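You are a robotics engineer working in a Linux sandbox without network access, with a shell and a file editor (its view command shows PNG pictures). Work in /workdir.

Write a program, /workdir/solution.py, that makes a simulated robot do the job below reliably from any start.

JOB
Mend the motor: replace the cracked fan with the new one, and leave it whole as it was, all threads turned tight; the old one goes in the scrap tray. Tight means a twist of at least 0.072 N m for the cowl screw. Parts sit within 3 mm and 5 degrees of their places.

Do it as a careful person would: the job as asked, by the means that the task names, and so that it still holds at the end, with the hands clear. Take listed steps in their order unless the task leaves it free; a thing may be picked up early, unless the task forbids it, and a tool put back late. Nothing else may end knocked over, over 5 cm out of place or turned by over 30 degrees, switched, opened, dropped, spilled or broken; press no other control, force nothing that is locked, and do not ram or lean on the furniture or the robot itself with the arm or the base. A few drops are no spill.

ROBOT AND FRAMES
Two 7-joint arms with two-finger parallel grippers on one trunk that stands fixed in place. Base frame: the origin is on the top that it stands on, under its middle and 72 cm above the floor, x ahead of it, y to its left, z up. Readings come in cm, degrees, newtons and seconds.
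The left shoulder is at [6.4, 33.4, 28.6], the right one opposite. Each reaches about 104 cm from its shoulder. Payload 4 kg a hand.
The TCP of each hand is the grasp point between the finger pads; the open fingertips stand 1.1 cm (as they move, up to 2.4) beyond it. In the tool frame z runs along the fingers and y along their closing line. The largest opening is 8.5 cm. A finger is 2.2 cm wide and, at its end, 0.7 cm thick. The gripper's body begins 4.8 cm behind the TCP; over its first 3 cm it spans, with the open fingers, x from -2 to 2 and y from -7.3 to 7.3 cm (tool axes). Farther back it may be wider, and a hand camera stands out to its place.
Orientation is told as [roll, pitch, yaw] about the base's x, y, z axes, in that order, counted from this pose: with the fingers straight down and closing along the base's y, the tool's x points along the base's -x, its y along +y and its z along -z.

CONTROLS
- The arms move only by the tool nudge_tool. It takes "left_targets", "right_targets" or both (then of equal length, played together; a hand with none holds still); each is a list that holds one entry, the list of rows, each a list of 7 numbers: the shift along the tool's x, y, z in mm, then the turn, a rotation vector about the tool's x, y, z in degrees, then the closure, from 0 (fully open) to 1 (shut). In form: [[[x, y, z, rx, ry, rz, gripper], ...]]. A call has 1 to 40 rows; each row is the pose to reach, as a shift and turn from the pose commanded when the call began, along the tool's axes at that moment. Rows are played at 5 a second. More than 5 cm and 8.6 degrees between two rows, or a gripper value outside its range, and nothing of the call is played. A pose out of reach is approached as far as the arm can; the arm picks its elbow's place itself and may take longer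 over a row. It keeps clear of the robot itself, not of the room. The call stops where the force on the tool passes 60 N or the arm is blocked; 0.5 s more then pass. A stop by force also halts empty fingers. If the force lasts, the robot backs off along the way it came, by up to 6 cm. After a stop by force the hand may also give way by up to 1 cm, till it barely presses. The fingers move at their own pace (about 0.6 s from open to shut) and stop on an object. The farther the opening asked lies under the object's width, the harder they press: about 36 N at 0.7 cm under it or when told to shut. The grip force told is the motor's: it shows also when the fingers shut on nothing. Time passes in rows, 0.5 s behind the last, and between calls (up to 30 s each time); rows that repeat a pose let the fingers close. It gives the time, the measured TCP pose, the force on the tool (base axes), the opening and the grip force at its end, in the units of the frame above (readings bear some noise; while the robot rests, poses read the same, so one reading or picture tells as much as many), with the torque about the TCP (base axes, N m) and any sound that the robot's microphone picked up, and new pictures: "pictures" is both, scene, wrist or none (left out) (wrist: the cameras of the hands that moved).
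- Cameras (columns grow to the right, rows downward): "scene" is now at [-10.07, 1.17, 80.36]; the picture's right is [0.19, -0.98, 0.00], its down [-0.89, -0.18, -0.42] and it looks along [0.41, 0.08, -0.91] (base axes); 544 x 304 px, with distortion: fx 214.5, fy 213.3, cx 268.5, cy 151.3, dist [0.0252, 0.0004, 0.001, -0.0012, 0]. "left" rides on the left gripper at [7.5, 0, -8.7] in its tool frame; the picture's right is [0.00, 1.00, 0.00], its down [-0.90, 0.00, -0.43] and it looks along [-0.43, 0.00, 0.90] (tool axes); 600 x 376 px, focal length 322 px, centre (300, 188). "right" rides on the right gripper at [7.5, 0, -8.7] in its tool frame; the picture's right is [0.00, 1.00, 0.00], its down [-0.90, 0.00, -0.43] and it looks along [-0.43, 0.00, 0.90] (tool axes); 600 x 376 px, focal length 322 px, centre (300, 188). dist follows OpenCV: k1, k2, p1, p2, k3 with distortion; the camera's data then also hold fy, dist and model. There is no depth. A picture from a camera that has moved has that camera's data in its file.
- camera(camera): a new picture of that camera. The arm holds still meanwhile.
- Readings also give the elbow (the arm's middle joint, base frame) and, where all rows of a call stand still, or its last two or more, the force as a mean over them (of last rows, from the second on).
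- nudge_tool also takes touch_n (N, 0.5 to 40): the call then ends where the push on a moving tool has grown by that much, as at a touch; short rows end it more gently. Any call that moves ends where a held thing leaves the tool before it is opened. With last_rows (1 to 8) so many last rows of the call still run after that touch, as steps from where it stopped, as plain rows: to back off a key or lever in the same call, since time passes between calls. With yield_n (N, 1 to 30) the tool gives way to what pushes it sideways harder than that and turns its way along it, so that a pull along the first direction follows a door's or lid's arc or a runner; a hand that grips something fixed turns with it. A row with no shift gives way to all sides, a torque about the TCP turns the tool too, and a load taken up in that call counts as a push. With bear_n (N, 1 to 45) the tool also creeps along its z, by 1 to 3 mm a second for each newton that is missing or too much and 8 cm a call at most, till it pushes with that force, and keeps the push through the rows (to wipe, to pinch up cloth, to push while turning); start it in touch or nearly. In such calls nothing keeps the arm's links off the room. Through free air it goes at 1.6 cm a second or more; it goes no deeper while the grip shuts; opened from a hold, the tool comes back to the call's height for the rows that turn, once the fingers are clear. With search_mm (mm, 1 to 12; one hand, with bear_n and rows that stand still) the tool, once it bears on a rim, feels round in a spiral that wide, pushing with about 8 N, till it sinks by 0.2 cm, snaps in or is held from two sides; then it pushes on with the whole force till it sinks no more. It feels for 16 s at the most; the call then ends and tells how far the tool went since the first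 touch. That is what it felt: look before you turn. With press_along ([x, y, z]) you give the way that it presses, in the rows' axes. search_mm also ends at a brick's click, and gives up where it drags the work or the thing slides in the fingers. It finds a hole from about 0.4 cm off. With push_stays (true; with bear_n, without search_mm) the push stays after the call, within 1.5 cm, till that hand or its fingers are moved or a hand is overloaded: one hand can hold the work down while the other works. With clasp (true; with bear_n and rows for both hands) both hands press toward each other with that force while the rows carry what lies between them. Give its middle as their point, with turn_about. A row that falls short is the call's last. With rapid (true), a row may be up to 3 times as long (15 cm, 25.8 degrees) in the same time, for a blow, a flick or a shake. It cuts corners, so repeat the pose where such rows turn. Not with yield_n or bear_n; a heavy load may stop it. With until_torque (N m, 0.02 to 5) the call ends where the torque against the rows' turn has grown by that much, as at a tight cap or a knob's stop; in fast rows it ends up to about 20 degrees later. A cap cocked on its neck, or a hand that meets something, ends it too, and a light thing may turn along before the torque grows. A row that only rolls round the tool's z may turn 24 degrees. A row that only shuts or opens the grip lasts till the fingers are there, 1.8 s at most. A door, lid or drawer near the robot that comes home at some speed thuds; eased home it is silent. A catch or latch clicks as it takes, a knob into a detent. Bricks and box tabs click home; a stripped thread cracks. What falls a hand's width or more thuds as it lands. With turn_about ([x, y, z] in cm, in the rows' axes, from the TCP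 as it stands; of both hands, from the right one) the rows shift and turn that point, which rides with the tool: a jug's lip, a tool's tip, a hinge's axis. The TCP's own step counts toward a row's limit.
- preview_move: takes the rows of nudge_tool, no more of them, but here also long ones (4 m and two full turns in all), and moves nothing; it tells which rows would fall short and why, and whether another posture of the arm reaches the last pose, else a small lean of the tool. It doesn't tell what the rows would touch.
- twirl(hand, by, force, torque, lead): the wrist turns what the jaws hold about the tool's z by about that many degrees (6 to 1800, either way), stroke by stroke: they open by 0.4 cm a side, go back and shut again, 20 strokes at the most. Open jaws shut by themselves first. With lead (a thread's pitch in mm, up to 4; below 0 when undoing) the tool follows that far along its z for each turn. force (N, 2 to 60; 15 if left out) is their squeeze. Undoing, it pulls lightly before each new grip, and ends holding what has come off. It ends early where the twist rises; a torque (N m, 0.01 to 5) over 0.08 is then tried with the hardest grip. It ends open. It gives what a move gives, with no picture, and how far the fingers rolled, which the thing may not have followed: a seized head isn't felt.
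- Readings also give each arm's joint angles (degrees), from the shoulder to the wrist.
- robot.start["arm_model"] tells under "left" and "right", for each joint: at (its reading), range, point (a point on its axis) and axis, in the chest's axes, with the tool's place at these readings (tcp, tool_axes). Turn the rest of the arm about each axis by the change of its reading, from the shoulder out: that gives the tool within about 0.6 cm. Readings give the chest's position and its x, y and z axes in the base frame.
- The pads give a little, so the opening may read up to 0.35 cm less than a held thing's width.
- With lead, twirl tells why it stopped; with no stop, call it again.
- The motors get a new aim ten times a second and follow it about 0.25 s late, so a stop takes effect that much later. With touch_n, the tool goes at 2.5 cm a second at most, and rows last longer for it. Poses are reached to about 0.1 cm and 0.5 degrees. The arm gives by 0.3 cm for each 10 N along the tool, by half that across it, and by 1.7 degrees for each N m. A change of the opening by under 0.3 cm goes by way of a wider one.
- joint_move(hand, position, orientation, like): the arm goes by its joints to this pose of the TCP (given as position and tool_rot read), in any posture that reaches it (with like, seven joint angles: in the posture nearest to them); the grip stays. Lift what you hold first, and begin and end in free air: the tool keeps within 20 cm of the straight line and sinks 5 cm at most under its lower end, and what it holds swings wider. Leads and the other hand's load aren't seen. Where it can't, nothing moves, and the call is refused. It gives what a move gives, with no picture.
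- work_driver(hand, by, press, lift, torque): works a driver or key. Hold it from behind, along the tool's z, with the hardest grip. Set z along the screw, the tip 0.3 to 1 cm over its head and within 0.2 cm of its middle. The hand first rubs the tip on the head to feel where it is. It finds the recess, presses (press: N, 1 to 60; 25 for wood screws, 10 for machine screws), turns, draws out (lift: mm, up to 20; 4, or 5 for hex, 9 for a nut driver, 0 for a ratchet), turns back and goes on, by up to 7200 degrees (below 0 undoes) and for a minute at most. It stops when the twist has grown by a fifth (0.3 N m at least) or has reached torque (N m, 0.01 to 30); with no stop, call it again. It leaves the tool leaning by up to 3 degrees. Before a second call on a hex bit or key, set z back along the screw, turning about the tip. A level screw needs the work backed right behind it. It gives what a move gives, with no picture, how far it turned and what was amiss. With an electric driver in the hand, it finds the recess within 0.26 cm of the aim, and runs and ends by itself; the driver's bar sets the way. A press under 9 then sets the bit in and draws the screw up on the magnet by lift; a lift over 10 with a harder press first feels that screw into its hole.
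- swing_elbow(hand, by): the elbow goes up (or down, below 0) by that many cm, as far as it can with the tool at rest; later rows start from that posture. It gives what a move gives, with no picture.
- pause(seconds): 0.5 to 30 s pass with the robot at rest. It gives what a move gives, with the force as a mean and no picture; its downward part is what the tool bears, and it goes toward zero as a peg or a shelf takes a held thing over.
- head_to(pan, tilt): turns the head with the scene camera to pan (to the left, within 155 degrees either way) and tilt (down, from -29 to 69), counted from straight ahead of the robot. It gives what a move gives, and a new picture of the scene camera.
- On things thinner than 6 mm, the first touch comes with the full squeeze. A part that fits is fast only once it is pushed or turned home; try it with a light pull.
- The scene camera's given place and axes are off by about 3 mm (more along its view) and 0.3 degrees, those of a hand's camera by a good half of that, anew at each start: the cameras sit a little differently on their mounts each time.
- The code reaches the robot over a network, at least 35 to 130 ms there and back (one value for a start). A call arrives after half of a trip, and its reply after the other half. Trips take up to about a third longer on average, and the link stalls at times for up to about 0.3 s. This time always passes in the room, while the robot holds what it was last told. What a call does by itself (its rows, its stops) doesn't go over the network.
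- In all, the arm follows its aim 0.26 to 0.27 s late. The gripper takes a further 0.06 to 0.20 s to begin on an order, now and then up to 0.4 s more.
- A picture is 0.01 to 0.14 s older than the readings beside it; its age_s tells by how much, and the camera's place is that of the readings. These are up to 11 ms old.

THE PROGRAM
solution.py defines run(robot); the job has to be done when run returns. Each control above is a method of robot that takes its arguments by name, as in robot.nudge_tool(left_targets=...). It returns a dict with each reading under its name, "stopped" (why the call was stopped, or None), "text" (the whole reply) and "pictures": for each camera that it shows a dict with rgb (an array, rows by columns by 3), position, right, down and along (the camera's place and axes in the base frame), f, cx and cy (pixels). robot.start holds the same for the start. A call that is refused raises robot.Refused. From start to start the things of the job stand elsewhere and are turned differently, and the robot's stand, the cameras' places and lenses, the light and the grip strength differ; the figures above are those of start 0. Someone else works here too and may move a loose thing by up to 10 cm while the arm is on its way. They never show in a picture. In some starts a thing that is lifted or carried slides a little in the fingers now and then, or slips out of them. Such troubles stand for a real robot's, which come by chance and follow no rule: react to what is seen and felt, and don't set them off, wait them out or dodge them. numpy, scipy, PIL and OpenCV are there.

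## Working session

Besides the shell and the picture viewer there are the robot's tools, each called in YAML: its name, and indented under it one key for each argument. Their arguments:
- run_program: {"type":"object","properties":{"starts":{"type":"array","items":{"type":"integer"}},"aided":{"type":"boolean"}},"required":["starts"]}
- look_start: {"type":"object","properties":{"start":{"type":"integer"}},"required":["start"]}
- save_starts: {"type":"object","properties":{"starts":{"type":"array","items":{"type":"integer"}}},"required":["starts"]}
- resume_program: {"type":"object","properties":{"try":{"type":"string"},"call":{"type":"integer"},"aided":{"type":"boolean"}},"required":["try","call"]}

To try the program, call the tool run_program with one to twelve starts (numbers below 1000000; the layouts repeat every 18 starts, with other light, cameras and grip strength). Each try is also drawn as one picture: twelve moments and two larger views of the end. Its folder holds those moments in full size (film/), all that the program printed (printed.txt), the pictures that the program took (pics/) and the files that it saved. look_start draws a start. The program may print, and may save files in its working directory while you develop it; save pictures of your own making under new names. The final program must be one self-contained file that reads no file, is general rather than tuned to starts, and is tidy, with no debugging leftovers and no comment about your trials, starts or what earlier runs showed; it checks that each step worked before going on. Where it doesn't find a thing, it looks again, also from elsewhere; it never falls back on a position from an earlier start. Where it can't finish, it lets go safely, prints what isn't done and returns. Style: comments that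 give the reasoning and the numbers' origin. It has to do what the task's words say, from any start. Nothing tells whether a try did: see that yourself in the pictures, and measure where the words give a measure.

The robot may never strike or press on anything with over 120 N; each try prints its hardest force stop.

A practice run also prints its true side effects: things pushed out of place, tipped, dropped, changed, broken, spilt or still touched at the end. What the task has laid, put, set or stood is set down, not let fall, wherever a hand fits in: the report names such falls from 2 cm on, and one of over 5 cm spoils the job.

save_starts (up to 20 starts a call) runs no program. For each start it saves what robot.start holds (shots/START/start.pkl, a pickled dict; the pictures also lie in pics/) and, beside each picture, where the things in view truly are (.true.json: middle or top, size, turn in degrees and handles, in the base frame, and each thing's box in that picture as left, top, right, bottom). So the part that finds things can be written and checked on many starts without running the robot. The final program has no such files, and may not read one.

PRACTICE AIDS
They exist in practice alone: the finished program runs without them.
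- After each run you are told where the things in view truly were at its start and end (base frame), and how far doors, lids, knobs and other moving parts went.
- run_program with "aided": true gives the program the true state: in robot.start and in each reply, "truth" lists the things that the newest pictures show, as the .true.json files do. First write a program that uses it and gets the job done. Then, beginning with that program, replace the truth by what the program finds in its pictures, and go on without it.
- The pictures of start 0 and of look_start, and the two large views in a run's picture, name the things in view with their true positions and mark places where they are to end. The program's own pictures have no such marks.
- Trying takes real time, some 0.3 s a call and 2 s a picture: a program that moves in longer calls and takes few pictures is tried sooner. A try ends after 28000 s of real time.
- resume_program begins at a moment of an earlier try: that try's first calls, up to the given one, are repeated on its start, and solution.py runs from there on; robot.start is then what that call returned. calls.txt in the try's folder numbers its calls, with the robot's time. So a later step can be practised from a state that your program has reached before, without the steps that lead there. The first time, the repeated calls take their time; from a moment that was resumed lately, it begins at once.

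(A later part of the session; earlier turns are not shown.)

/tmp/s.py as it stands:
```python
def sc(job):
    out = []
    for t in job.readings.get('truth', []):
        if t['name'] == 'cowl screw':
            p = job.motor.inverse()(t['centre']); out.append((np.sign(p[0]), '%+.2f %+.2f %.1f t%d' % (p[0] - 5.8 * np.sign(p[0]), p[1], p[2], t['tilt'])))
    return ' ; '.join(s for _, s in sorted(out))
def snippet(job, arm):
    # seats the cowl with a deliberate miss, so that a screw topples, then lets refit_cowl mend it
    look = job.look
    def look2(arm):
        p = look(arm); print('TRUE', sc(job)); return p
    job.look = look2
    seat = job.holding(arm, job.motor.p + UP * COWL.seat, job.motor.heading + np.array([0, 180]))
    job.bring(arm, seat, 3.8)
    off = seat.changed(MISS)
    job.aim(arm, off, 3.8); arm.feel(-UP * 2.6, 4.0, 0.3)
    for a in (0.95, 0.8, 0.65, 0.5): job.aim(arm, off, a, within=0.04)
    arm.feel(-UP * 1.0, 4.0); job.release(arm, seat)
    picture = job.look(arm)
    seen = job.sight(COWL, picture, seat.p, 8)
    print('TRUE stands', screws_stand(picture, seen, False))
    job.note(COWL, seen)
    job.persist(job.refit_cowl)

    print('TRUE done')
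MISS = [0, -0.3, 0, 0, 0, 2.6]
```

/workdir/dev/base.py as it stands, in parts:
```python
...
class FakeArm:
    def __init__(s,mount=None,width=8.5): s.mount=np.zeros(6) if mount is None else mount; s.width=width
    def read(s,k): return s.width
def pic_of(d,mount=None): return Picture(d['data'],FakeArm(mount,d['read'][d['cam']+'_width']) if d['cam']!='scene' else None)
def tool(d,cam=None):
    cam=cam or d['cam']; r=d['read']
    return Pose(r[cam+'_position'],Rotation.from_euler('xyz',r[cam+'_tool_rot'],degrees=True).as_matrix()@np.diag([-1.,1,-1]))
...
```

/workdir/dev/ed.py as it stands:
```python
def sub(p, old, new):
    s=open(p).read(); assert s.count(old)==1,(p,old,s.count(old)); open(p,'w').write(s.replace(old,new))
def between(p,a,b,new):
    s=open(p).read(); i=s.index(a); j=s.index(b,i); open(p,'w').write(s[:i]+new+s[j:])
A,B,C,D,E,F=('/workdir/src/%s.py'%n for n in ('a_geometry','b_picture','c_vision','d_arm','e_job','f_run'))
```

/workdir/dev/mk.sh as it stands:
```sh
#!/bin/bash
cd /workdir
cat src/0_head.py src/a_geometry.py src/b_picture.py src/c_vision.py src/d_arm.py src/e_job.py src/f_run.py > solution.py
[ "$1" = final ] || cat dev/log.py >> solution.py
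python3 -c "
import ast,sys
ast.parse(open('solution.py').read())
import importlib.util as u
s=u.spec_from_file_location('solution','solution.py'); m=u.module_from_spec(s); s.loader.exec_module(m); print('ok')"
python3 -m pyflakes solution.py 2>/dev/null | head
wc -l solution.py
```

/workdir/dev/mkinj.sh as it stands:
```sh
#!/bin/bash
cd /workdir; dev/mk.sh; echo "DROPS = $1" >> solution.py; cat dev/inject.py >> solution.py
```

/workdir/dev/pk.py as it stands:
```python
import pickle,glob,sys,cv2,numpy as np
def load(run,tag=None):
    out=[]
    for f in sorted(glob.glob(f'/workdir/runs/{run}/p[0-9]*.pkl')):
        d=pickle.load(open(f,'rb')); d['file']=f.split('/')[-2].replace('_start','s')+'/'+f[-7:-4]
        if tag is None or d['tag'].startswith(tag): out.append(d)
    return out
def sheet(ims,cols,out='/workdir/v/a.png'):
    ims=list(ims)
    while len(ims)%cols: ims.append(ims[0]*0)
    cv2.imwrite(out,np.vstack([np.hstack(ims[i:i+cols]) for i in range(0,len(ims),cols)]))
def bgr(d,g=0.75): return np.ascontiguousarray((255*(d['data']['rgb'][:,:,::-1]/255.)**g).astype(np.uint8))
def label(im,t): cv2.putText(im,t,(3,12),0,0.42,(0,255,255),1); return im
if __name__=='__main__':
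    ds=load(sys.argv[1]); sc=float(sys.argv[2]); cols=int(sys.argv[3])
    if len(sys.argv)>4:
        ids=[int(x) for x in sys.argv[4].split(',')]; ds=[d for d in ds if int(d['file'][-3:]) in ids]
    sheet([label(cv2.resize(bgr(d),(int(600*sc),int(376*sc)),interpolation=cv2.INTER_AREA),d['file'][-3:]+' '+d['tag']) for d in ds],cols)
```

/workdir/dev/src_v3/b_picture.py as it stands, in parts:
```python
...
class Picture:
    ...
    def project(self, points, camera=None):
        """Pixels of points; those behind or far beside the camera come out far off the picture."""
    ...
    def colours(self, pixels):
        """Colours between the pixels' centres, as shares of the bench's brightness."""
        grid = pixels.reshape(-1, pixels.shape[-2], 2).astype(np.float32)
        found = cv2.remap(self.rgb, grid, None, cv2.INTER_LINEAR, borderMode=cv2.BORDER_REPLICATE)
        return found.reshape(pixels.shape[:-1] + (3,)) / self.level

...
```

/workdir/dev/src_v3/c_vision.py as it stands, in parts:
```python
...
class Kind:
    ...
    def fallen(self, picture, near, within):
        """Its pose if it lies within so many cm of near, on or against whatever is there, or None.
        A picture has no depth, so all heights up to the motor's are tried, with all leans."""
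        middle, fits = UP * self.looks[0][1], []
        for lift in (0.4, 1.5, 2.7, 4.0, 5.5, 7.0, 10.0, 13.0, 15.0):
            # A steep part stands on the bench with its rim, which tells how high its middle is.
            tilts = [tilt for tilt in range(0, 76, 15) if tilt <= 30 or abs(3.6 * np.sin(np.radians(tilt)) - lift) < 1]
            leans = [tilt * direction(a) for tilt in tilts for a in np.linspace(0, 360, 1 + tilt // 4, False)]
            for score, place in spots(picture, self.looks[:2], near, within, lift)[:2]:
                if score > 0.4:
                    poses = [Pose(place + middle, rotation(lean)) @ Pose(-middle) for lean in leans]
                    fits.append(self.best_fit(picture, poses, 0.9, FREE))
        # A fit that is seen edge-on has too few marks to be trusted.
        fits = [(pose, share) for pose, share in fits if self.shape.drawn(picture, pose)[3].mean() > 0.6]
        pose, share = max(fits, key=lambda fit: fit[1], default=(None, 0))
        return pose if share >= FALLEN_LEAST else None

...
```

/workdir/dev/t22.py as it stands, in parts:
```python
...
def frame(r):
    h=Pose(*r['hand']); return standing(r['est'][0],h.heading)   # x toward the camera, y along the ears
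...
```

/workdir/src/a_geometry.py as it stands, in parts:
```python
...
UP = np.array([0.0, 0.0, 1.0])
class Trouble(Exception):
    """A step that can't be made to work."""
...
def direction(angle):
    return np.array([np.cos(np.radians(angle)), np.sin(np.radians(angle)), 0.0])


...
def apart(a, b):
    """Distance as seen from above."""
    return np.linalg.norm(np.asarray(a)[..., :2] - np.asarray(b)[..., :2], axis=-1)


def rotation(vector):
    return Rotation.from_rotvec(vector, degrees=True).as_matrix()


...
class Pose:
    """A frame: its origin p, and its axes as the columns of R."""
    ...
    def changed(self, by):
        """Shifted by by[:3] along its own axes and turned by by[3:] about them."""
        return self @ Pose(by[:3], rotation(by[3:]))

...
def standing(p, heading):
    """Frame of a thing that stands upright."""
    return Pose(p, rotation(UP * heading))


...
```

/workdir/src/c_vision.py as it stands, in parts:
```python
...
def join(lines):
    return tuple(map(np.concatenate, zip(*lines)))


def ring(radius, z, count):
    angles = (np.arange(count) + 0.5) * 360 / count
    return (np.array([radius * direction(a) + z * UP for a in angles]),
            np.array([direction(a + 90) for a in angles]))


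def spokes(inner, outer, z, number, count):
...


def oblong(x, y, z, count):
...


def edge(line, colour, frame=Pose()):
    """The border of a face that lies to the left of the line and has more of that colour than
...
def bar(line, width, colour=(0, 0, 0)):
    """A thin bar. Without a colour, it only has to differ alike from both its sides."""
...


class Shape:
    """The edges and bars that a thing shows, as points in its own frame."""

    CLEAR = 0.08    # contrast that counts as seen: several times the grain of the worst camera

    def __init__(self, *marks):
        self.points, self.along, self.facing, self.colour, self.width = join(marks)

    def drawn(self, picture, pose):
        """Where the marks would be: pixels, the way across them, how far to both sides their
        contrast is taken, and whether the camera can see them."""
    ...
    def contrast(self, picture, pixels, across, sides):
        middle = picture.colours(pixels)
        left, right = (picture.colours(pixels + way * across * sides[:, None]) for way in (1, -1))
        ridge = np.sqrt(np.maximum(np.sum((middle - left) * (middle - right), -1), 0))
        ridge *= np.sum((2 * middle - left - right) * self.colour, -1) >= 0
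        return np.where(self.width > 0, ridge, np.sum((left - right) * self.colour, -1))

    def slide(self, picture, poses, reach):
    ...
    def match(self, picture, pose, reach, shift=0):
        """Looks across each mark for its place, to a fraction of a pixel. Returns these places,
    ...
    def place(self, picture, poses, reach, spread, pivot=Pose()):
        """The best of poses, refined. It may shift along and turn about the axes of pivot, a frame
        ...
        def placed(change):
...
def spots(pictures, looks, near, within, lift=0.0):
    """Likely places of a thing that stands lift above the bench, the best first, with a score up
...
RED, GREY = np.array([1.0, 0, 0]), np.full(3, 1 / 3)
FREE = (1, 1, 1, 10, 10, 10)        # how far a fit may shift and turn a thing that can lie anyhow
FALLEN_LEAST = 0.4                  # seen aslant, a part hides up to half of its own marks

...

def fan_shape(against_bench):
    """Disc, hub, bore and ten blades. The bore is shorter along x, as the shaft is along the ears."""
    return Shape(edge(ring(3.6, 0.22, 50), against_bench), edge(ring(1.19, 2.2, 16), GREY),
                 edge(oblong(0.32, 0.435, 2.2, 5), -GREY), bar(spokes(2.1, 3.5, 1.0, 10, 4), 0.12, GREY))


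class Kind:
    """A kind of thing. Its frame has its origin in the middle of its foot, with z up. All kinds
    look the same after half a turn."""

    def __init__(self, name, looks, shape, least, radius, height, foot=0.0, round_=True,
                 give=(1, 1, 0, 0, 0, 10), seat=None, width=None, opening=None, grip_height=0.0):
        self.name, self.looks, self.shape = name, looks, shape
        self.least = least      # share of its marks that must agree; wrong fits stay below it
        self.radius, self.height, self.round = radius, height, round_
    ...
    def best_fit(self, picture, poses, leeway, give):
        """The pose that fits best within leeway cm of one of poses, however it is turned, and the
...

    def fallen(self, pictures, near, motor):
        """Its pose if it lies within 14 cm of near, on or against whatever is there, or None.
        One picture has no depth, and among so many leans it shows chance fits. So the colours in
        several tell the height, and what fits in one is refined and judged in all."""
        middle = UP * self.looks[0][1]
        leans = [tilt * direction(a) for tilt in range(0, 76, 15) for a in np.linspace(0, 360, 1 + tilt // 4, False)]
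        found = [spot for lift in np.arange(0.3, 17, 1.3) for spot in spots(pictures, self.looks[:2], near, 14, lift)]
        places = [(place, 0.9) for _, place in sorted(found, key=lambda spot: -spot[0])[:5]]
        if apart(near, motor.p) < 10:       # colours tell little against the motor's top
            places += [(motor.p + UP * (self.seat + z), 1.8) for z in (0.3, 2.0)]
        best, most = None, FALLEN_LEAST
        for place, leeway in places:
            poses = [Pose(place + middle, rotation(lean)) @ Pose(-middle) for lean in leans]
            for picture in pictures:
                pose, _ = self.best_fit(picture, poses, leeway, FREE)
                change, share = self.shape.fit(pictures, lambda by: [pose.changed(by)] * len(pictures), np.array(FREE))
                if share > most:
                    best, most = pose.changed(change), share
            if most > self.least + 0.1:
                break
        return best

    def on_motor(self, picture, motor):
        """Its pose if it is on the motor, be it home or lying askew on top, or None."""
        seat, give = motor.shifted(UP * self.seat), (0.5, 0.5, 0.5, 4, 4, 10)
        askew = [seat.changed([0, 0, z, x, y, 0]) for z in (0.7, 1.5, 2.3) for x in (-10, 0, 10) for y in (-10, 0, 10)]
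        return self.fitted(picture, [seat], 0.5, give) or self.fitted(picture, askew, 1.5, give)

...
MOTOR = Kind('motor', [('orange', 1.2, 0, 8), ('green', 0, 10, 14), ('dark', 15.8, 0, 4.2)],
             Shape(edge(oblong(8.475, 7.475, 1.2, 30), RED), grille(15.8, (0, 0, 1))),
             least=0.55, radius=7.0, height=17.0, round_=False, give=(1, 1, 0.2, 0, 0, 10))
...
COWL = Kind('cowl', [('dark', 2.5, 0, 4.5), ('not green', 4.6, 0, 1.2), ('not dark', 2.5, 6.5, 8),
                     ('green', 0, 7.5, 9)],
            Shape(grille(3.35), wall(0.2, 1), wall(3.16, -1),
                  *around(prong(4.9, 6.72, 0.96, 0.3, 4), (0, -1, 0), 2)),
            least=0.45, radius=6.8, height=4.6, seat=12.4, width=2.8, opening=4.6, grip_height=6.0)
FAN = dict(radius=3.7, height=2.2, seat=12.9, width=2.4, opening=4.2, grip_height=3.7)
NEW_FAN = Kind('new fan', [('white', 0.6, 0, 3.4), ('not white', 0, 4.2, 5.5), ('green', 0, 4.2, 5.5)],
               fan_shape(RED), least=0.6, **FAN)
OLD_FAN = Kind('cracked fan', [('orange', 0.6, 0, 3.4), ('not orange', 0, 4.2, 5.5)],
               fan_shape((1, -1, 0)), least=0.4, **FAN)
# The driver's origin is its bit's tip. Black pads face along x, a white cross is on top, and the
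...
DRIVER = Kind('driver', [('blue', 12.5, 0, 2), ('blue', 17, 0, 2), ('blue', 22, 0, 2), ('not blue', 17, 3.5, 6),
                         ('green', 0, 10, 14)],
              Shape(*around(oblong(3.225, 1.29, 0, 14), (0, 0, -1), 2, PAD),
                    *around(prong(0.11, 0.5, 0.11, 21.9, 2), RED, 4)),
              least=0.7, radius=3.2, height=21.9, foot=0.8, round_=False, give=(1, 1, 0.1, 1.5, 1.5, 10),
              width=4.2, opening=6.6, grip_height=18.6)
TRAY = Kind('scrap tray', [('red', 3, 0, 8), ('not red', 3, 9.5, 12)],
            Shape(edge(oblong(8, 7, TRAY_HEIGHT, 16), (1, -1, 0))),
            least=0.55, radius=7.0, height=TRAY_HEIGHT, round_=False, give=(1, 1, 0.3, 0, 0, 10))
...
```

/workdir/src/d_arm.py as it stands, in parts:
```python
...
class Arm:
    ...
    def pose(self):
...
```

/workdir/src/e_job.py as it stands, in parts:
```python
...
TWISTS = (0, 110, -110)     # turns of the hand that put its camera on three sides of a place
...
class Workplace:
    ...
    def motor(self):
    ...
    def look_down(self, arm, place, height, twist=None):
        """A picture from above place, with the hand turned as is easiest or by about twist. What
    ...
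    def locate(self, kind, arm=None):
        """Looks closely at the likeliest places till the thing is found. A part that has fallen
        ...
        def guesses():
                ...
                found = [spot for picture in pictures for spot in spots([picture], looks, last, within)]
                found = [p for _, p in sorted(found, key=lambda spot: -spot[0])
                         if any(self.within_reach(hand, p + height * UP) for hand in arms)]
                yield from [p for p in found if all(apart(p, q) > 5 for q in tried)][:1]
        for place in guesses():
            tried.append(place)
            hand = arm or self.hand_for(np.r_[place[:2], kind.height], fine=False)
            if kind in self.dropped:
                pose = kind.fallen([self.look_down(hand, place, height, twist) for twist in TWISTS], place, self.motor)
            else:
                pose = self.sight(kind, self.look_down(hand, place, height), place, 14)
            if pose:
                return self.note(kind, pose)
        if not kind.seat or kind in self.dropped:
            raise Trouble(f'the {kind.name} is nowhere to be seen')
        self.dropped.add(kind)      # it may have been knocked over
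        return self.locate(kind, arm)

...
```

```bash
cd /workdir/dev; cat > t31.py <<'EOF'
from base import *
import re
class Abs(Shape):
    def contrast(s,*a):
        c=Shape.contrast(s,*a); c[...,:50]=np.abs(c[...,:50]); return c
def mk(c,cls):
    s=fan_shape(c); s.__class__=cls; return s
shapes=[mk((1,-1,0),Shape),mk((1,-1,0),Abs),mk((-1,1,0),Shape),mk((-1,0,0),Shape),mk((-0.3,0.3,-1),Shape),mk((0,0.5,-1.5),Shape),mk((0,0,-2),Shape),mk((0,1,-2),Shape)]
rows={}; cols={}
for run in sorted(os.listdir('/workdir/runs')):
    if not re.match(r'0(44|51)_',run): continue
    for d in load(run):
        if d['cam']=='scene' or 'cracked fan' not in d['where']: continue
        t=[t for t in d['truth'] or [] if t['name']=='cracked fan']
        if not t or t[0].get('tilt',0)>3: continue
        t=t[0]; c=np.array(t['centre']); 
        if apart(c,tool(d).p)>6 or 'cowl' in d['tag'] or d['load'] not in (None,'cracked fan') or 'screws' in d['tag'] or 'driver' in d['tag'] or 'undo' in d['tag']: continue
        if abs(c[2]-14)<.3 and 'scrap' not in d['tag']: continue
        what='held' if d['load'] else 'motor' if c[2]>13 else 'tray' if abs(c[2]-1.5)<.15 else 'bench'
        pic=pic_of(d,d['mount']); pose=standing(c-UP*1.1,t['yaw'])
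        rows.setdefault(what,[]).append([s.place(pic,[pose],3,(0.3,0.3,0.3,2,2,3))[1] for s in shapes])
        cols.setdefault(what,[]).append([np.median(pic.colours(pic.project(pose(ring(r,0.22,50)[0]))),0) for r in (3.35,3.85)])
for k,v in rows.items():
    v=np.array(v); print(k,len(v),'min',v.min(0).round(2),'10%',np.quantile(v,.1,axis=0).round(2),'median',np.median(v,0).round(2))
    print('    fan',np.median(cols[k],0)[0].round(2),'beside',np.median(cols[k],0)[1].round(2))
EOF
python3 t31.py
```

```text
motor 21 min [0.56 0.56 0.43 0.5  0.52 0.52 0.52 0.52] 10% [0.69 0.69 0.47 0.53 0.54 0.55 0.54 0.56] median [0.83 0.83 0.53 0.62 0.63 0.64 0.65 0.65]
    fan [0.99 0.67 0.4 ] beside [0.85 0.78 0.73]
held 52 min [0.38 0.55 0.39 0.41 0.38 0.41 0.39 0.41] 10% [0.45 0.61 0.44 0.52 0.55 0.52 0.55 0.54] median [0.55 0.73 0.59 0.61 0.62 0.61 0.62 0.62]
    fan [0.79 0.49 0.3 ] beside [0.8  0.46 0.39]
bench 26 min [0.11 0.12 0.1  0.11 0.1  0.13 0.11 0.12] 10% [0.62 0.65 0.36 0.36 0.4  0.45 0.49 0.46] median [0.74 0.8  0.49 0.49 0.54 0.68 0.69 0.69]
    fan [0.91 0.63 0.42] beside [0.67 0.78 0.62]
tray 58 min [0.29 0.67 0.67 0.54 0.41 0.33 0.36 0.37] 10% [0.34 0.74 0.74 0.64 0.51 0.4  0.44 0.5 ] median [0.5  0.86 0.86 0.76 0.65 0.58 0.59 0.67]
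    fan [0.86 0.54 0.36] beside [1.17 0.43 0.38]
```

```bash
cd /workdir; cat > dev/p.py <<'EOF'
from ed import *
sub(C, '''    """The edges and bars that a thing shows, as points in its own frame."""
''', '''    """The edges and bars that a thing shows, as points in its own frame. Unless it is signed, an
    edge counts whichever side has more of its colour."""
''')
sub(C, '''    def __init__(self, *marks):
        self.points, self.along, self.facing, self.colour, self.width = join(marks)
''', '''    def __init__(self, *marks, signed=True):
        self.points, self.along, self.facing, self.colour, self.width = join(marks)
        self.signed = signed
''')
sub(C, '''        return np.where(self.width > 0, ridge, np.sum((left - right) * self.colour, -1))
''', '''        step = np.sum((left - right) * self.colour, -1)
        return np.where(self.width > 0, ridge, step if self.signed else np.abs(step))
''')
between(C, "def fan_shape(", "class Kind:", '''def fan_marks(against_bench):
    """Disc, hub, bore and ten blades. The bore is shorter along x, as the shaft is along the ears."""
    return (edge(ring(3.6, 0.22, 50), against_bench), edge(ring(1.19, 2.2, 16), GREY),
            edge(oblong(0.32, 0.435, 2.2, 5), -GREY), bar(spokes(2.1, 3.5, 1.0, 10, 4), 0.12, GREY))


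''')
sub(C, "fan_shape(RED), least=0.6, **FAN)", "Shape(*fan_marks(RED)), least=0.6, **FAN)")
sub(C, "OLD_FAN = Kind(", "# The cracked fan is redder than the bench, but less red than the tray.\nOLD_FAN = Kind(")
sub(C, "fan_shape((1, -1, 0)), least=0.4, **FAN)", "Shape(*fan_marks((1, -1, 0)), signed=False), least=0.5, **FAN)")
between(C, "    def fallen(", "    def on_motor(", '''    def fallen(self, pictures, near, perches):
        """Its pose if it lies within 14 cm of near, on or against whatever is there, or None.
        One picture has no depth, and among so many leans it shows chance fits. So the colours in
        several tell the height, and what fits in one is refined and judged in all. Perches are
        places where it may have got caught, and where colours tell little."""
        middle = UP * self.looks[0][1]
        leans = [tilt * direction(a) for tilt in range(0, 76, 15) for a in np.linspace(0, 360, 1 + tilt // 4, False)]
        found = [spot for lift in np.arange(0.3, 17, 1.3) for spot in spots(pictures, self.looks[:2], near, 14, lift)]
        places = [(place, 0.9) for _, place in sorted(found, key=lambda spot: -spot[0])[:5]]
        best, most = None, FALLEN_LEAST
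        for place, leeway in places + [(place, 1.8) for place in perches if apart(place, near) < 10]:
            poses = [Pose(place + middle, rotation(lean)) @ Pose(-middle) for lean in leans]
            for picture in pictures:
                pose, _ = self.best_fit(picture, poses, leeway, FREE)
                change, share = self.shape.fit(pictures, lambda by: [pose.changed(by)] * len(pictures), np.array(FREE))
                pose = pose.changed(change)
                # Where few marks are in view, they agree by chance more easily.
                share *= np.sqrt(np.mean([self.shape.drawn(view, pose)[3] for view in pictures]) / self.in_view)
                if share > most:
                    best, most = pose, share
            if most > self.least + 0.1:
                break
        return best

''')
EOF
python3 dev/p.py; cd dev; cat > t32.py <<'EOF'
from base import *
import re,time
from multiprocessing import Pool
KINDS={k.name:k for k in (COWL,NEW_FAN,OLD_FAN)}
Kind.in_view=1
_fit=Shape.fit; J=[]
def fit(s,pictures,placed,spread,shift=0):
    r=_fit(s,pictures,placed,spread,shift)
    if len(pictures)>1:
        p=placed(r[0])[0]; J.append((r[1],np.mean([s.drawn(v,p)[3] for v in pictures]),p))
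    return r
Shape.fit=fit
def cases(runs):
    for run in runs:
        L=open(f'/workdir/runs/{run}/log.txt').read().split('\n'); ids=[]; n=0
        for l in L:
            m=re.match(r' *(\d+) +\d+s [lr] look',l)
            if m: ids.append(int(m.group(1)))
            m=re.match(r'    fallen (.*) near \[(.*?)\]',l)
            if 'DROP' in l: n=0
            if m:
                n+=1
                if n<=2 or 'None' not in l: yield run,ids[-3:],m.group(1),[float(x) for x in m.group(2).split()]
def test(c):
    run,ids,name,near=c
    ds=[pickle.load(open('/workdir/runs/%s/p%03d.pkl'%(run,i),'rb')) for i in ids]
    kind=KINDS[name]; pics=[pic_of(d,d['mount']) for d in ds]; m=Pose(*ds[0]['where']['motor']); dr=Pose(*ds[0]['where']['driver'])
    J.clear(); pose=kind.fallen(pics,np.r_[near,0],[m.p+UP*(kind.seat+z) for z in (.3,2)]+[dr([0,0,18.75])])
    n={'cowl':'fan cowl'}.get(name,name); T=ds[-1]['T'].get(n)
    out=[(s,v,np.linalg.norm(p([0,0,kind.height/2])-T['centre']),p.tilt) for s,v,p in J]
    return c,T['tilt'],out
if __name__=='__main__':
    runs=[r for r in sorted(os.listdir('/workdir/runs')) if r.startswith(sys.argv[1])]
    cs=[c for c in cases(runs) if c[2]!='cowl' or c[0][-3:] in('214','218','219','220','222','217')]
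    cv2.setNumThreads(1)
    R=Pool(2).map(test,cs,1); pickle.dump(R,open('/tmp/R.pkl','wb'))
EOF
(OMP_NUM_THREADS=1 timeout 3000 python3 t32.py 051 > /tmp/t32.out 2>&1; echo done >> /tmp/t32.out) ; cat /tmp/t32.out
```

```text
Still running in the background as job /tmp/bash_jobs.1000/947a1c3b1969 (pid 11677).
```

```bash
cd /workdir/dev; cat /tmp/t32.out; cat > t33.py <<'EOF'
import pickle
for c,tilt,out in pickle.load(open('/tmp/R.pkl','rb')):
    good=[o for o in out if o[2]<0.7]; bad=[o for o in out if o[2]>1.5]
    f=lambda L,k: (lambda o:'%.2f v%.2f t%2d ->%.2f'%(o[0],o[1],o[3],o[0]*o[1]))(max(L,key=k)) if L else '-'.ljust(21)
    print(c[0][-3:],c[1][0],c[2][:5].ljust(5),'tilt %3d'%tilt,'true',f(good,lambda o:o[0]),'| false',f(bad,lambda o:o[0]),'|',f(bad,lambda o:o[0]*o[1]))
EOF
python3 t33.py
```

```text
done
213 23 crack tilt   0 true 0.67 v1.00 t 0 ->0.67 | false -                     | -                    
213 28 crack tilt   0 true 0.77 v1.00 t 1 ->0.77 | false -                     | -                    
213 31 crack tilt   0 true -                     | false 0.31 v0.35 t77 ->0.11 | 0.18 v1.00 t57 ->0.18
214 19 cowl  tilt   2 true 0.53 v0.64 t 2 ->0.34 | false 0.17 v0.42 t77 ->0.07 | 0.15 v0.60 t73 ->0.09
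214 22 cowl  tilt   2 true -                     | false 0.37 v0.20 t74 ->0.07 | 0.37 v0.20 t74 ->0.07
216 23 crack tilt   0 true 0.82 v1.00 t 0 ->0.82 | false -                     | -                    
216 28 crack tilt   0 true 0.83 v1.00 t 0 ->0.83 | false -                     | -                    
217 19 cowl  tilt 180 true -                     | false 0.24 v0.30 t65 ->0.07 | 0.24 v0.30 t65 ->0.07
217 22 cowl  tilt 180 true -                     | false 0.11 v0.58 t84 ->0.07 | 0.11 v0.58 t84 ->0.07
218 19 cowl  tilt   3 true 0.67 v0.72 t 2 ->0.48 | false 0.25 v0.72 t 9 ->0.18 | 0.25 v0.72 t 9 ->0.18
218 31 crack tilt  11 true 0.94 v1.00 t10 ->0.94 | false -                     | -                    
218 35 crack tilt  10 true 0.94 v1.00 t 9 ->0.94 | false -                     | -                    
218 40 crack tilt   0 true 0.90 v1.00 t 0 ->0.90 | false -                     | -                    
218 44 crack tilt   0 true 0.89 v1.00 t 0 ->0.89 | false -                     | -                    
218 53 new f tilt   8 true 0.95 v1.00 t 8 ->0.95 | false -                     | -                    
219 19 cowl  tilt   3 true 0.74 v0.71 t 3 ->0.53 | false 0.23 v0.78 t41 ->0.18 | 0.23 v0.78 t41 ->0.18
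219 28 crack tilt   0 true 0.85 v1.00 t 0 ->0.85 | false -                     | -                    
219 33 crack tilt   0 true 0.79 v1.00 t 0 ->0.79 | false -                     | -                    
219 36 crack tilt   0 true -                     | false 0.20 v0.47 t79 ->0.10 | 0.18 v0.87 t29 ->0.16
219 51 crack tilt   0 true -                     | false 0.31 v0.19 t48 ->0.06 | 0.28 v0.65 t41 ->0.18
219 58 crack tilt   0 true 0.80 v1.00 t 0 ->0.80 | false -                     | -                    
219 67 new f tilt   0 true 0.88 v1.00 t 0 ->0.88 | false -                     | -                    
220 19 cowl  tilt   9 true -                     | false 0.25 v0.63 t43 ->0.16 | 0.24 v0.77 t12 ->0.18
220 22 cowl  tilt   9 true 0.65 v0.71 t 8 ->0.46 | false 0.14 v0.62 t46 ->0.08 | 0.14 v0.62 t46 ->0.08
221 23 crack tilt   0 true 0.85 v1.00 t 0 ->0.85 | false -                     | -                    
221 28 crack tilt   0 true 0.73 v1.00 t 0 ->0.73 | false -                     | -                    
221 37 new f tilt 138 true -                     | false 0.45 v0.13 t72 ->0.06 | 0.33 v1.00 t 3 ->0.33
221 41 new f tilt 138 true -                     | false 0.34 v0.98 t29 ->0.33 | 0.34 v0.98 t29 ->0.33
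221 44 new f tilt 138 true -                     | false 0.41 v1.00 t40 ->0.41 | 0.41 v1.00 t40 ->0.41
221 48 new f tilt 138 true 0.20 v1.00 t13 ->0.20 | false 0.43 v1.00 t40 ->0.43 | 0.43 v1.00 t40 ->0.43
221 52 new f tilt 138 true -                     | false 0.42 v1.00 t40 ->0.42 | 0.42 v1.00 t40 ->0.42
221 56 new f tilt 138 true 0.20 v1.00 t13 ->0.20 | false 0.42 v1.00 t40 ->0.42 | 0.42 v1.00 t40 ->0.42
222 19 cowl  tilt   7 true 0.61 v0.74 t 5 ->0.45 | false 0.23 v0.59 t71 ->0.13 | 0.23 v0.73 t15 ->0.17
222 28 crack tilt  10 true 0.85 v0.94 t 9 ->0.80 | false -                     | -                    
222 37 new f tilt   0 true 0.89 v1.00 t 0 ->0.89 | false -                     | -                    
223 22 crack tilt   0 true 0.49 v1.00 t 0 ->0.49 | false 0.18 v1.00 t40 ->0.18 | 0.18 v1.00 t40 ->0.18
```

```bash
cd /workdir; cat > dev/p.py <<'EOF'
from ed import *
sub(C, '''                # Where few marks are in view, they agree by chance more easily.
                share *= np.sqrt(np.mean([self.shape.drawn(view, pose)[3] for view in pictures]) / self.in_view)
                if share > most:
''', '''                # A fit that is seen edge-on has too few marks to be trusted.
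                if share > most and np.mean([self.shape.drawn(view, pose)[3] for view in pictures]) > 0.5:
''')
sub(C, "FALLEN_LEAST = 0.4                  # seen aslant, a part hides up to half of its own marks",
       "FALLEN_LEAST = 0.45                 # seen aslant, a part hides up to half of its own marks")
sub(E, '''                pose = kind.fallen([self.look_down(hand, place, height, twist) for twist in TWISTS], place, self.motor)
''', '''                perches = [self.motor([0, 0, kind.seat + z]) for z in (0.3, 2.0)] + [self.peg]
                pose = kind.fallen([self.look_down(hand, place, height, twist) for twist in TWISTS], place, perches)
''')
sub(E, '''            raise Trouble(f'the {kind.name} is nowhere to be seen')''', '''            raise Trouble(f'the {kind.name} is nowhere to be seen right side up')''')
EOF
python3 dev/p.py; grep -n "def locate" -A36 src/e_job.py
```

```text
166:    def locate(self, kind, arm=None):
167-        """Looks closely at the likeliest places till the thing is found. A part that has fallen
168-        may turn its back on the camera, so that is looked at from three sides."""
169-        arms, tried = [arm] if arm else self.arms, []
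170-        height = max(kind.height + 20, 28 if kind is TRAY or kind in self.dropped else 0)
171-        last = (self.where.get(kind) or self.where.get(MOTOR) or self.arms[0].pose).p * [1, 1, 0]
172-        looks = kind.looks[:2] if kind in self.dropped else kind.looks
173-        within = 35 if kind.seat and kind in self.where else 90
174-
175-        def guesses():
176-            if kind in self.where:
177-                yield last
178-            for pictures in self.outlooks(arms, last):
179-                found = [spot for picture in pictures for spot in spots([picture], looks, last, within)]
180-                found = [p for _, p in sorted(found, key=lambda spot: -spot[0])
181-                         if any(self.within_reach(hand, p + height * UP) for hand in arms)]
182-                yield from [p for p in found if all(apart(p, q) > 5 for q in tried)][:1]
183-        for place in guesses():
184-            tried.append(place)
185-            hand = arm or self.hand_for(np.r_[place[:2], kind.height], fine=False)
186-            if kind in self.dropped:
187-                perches = [self.motor([0, 0, kind.seat + z]) for z in (0.3, 2.0)] + [self.peg]
188-                pose = kind.fallen([self.look_down(hand, place, height, twist) for twist in TWISTS], place, perches)
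189-            else:
190-                pose = self.sight(kind, self.look_down(hand, place, height), place, 14)
191-            if pose:
192-                return self.note(kind, pose)
193-        if not kind.seat or kind in self.dropped:
194-            raise Trouble(f'the {kind.name} is nowhere to be seen right side up')
195-        self.dropped.add(kind)      # it may have been knocked over
196-        return self.locate(kind, arm)
197-
198-    def sight(self, kind, picture, near, within):
199-        """The thing's pose if the picture shows it near there: on the motor, on the driver or
200-        on the bench."""
201-        if kind is COWL and apart(near, self.peg) < 3:
202-            pose = kind.fitted(picture, [standing(self.peg, 0)], 1.0, (0.5, 0.5, 0.3, 3, 3, 10))
```

```bash
cd /workdir; cat > dev/p.py <<'EOF'
from ed import *
between(E, "    def locate(self", "        def guesses():", '''    def locate(self, kind, arm=None):
        """Looks closely at the likeliest places till the thing is found. A part that has fallen
        may lie anyhow, so that is looked at from three sides. The driver is of use only upright."""
        arms, tried = [arm] if arm else self.arms, []
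        anyhow = kind in self.dropped and kind is not DRIVER
        height = max(kind.height + 20, 28 if kind is TRAY or anyhow else 0)
        last = (self.where.get(kind) or self.where.get(MOTOR) or self.arms[0].pose).p * [1, 1, 0]
        looks = kind.looks[:2] if anyhow else kind.looks
        within = 35 if kind.seat and kind in self.where else 90

''')
sub(E, '''            if kind in self.dropped:
                perches''', '''            if anyhow:
                perches''')
sub(E, "        if not kind.seat or kind in self.dropped:\n", "        if anyhow or not kind.seat:\n")
EOF
python3 dev/p.py; dev/mkinj.sh "{'cracked fan': 2, 'new fan': 2}"; python3 dev/odd.py 051 | cut -c1-700 | grep -o "^[a-z0-9]* \|[0-9]*[lr] stop:[^|]*\|[0-9]*[lr] nudge_tool[^|]*" | cut -c1-170
```

```text
ok
1661 solution.py
start212 
18l nudge_tool ['heard: thud, thud, thud'] 
42l nudge_tool ["left hand out of reach, approached as far as the arm can: row 8 (row 8: the arm would meet the robot's body; short by 2.3 cm and 3.0 degrees)"] 
start213 
start214 
start215 
18l nudge_tool ['heard: thud, thud, thud'] 
start216 
15l stop: stopped in row 5 (left hand): it sank and bears again, or is held from two sides; the comm [51.39 35.92 19.43] [-0.2 -0.3 -2.2] 
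22l nudge_tool ['heard: thud'] 
27l nudge_tool ['heard: thud'] 
40l nudge_tool ['heard: thud, thud, thud'] 
start217 
18l nudge_tool ['heard: thud, thud'] 
37l nudge_tool ["left hand out of reach, approached as far as the arm can: row 2 (row 2: the arm would meet the robot's body; short by 0.0 cm and 3.0 degrees)"] 
start218 
18l nudge_tool ['heard: thud, thud'] 
30l nudge_tool ['heard: thud'] 
34l stop: stopped in row 7 (left hand): the held thing left the tool; the commanded pose is now the  [28.45 16.32  6.36] [ 0.1 -0.4 -0.3] 
52l nudge_tool ['heard: thud'] 
start219 
27l nudge_tool ['heard: thud'] 
66l nudge_tool ['heard: thud'] 
start220 
18l nudge_tool ['heard: thud, thud, thud, thud'] 
18l nudge_tool ['heard: thud'] 
24l nudge_tool ['left hand out of reach, approached as far as the arm can: row 10 (row 10: joint 4 at its end (1 is at the shoulder); short by 0.4 cm and 0.0 degrees)'] 
24l nudge_tool ['left hand out of reach, approached as far as the arm can: row 1 (row 1: joint 4 at its end (1 is at the shoulder); short by 3.7 cm and 0.0 degrees)'] 
24l nudge_tool ['left hand out of reach, approached as far as the arm can: row 4 (row 4: j
start221 
22l nudge_tool ['heard: thud'] 
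27l nudge_tool ['heard: thud'] 
36l nudge_tool ['heard: thud'] 
start222 
27l nudge_tool ['heard: thud'] 
start223 
```

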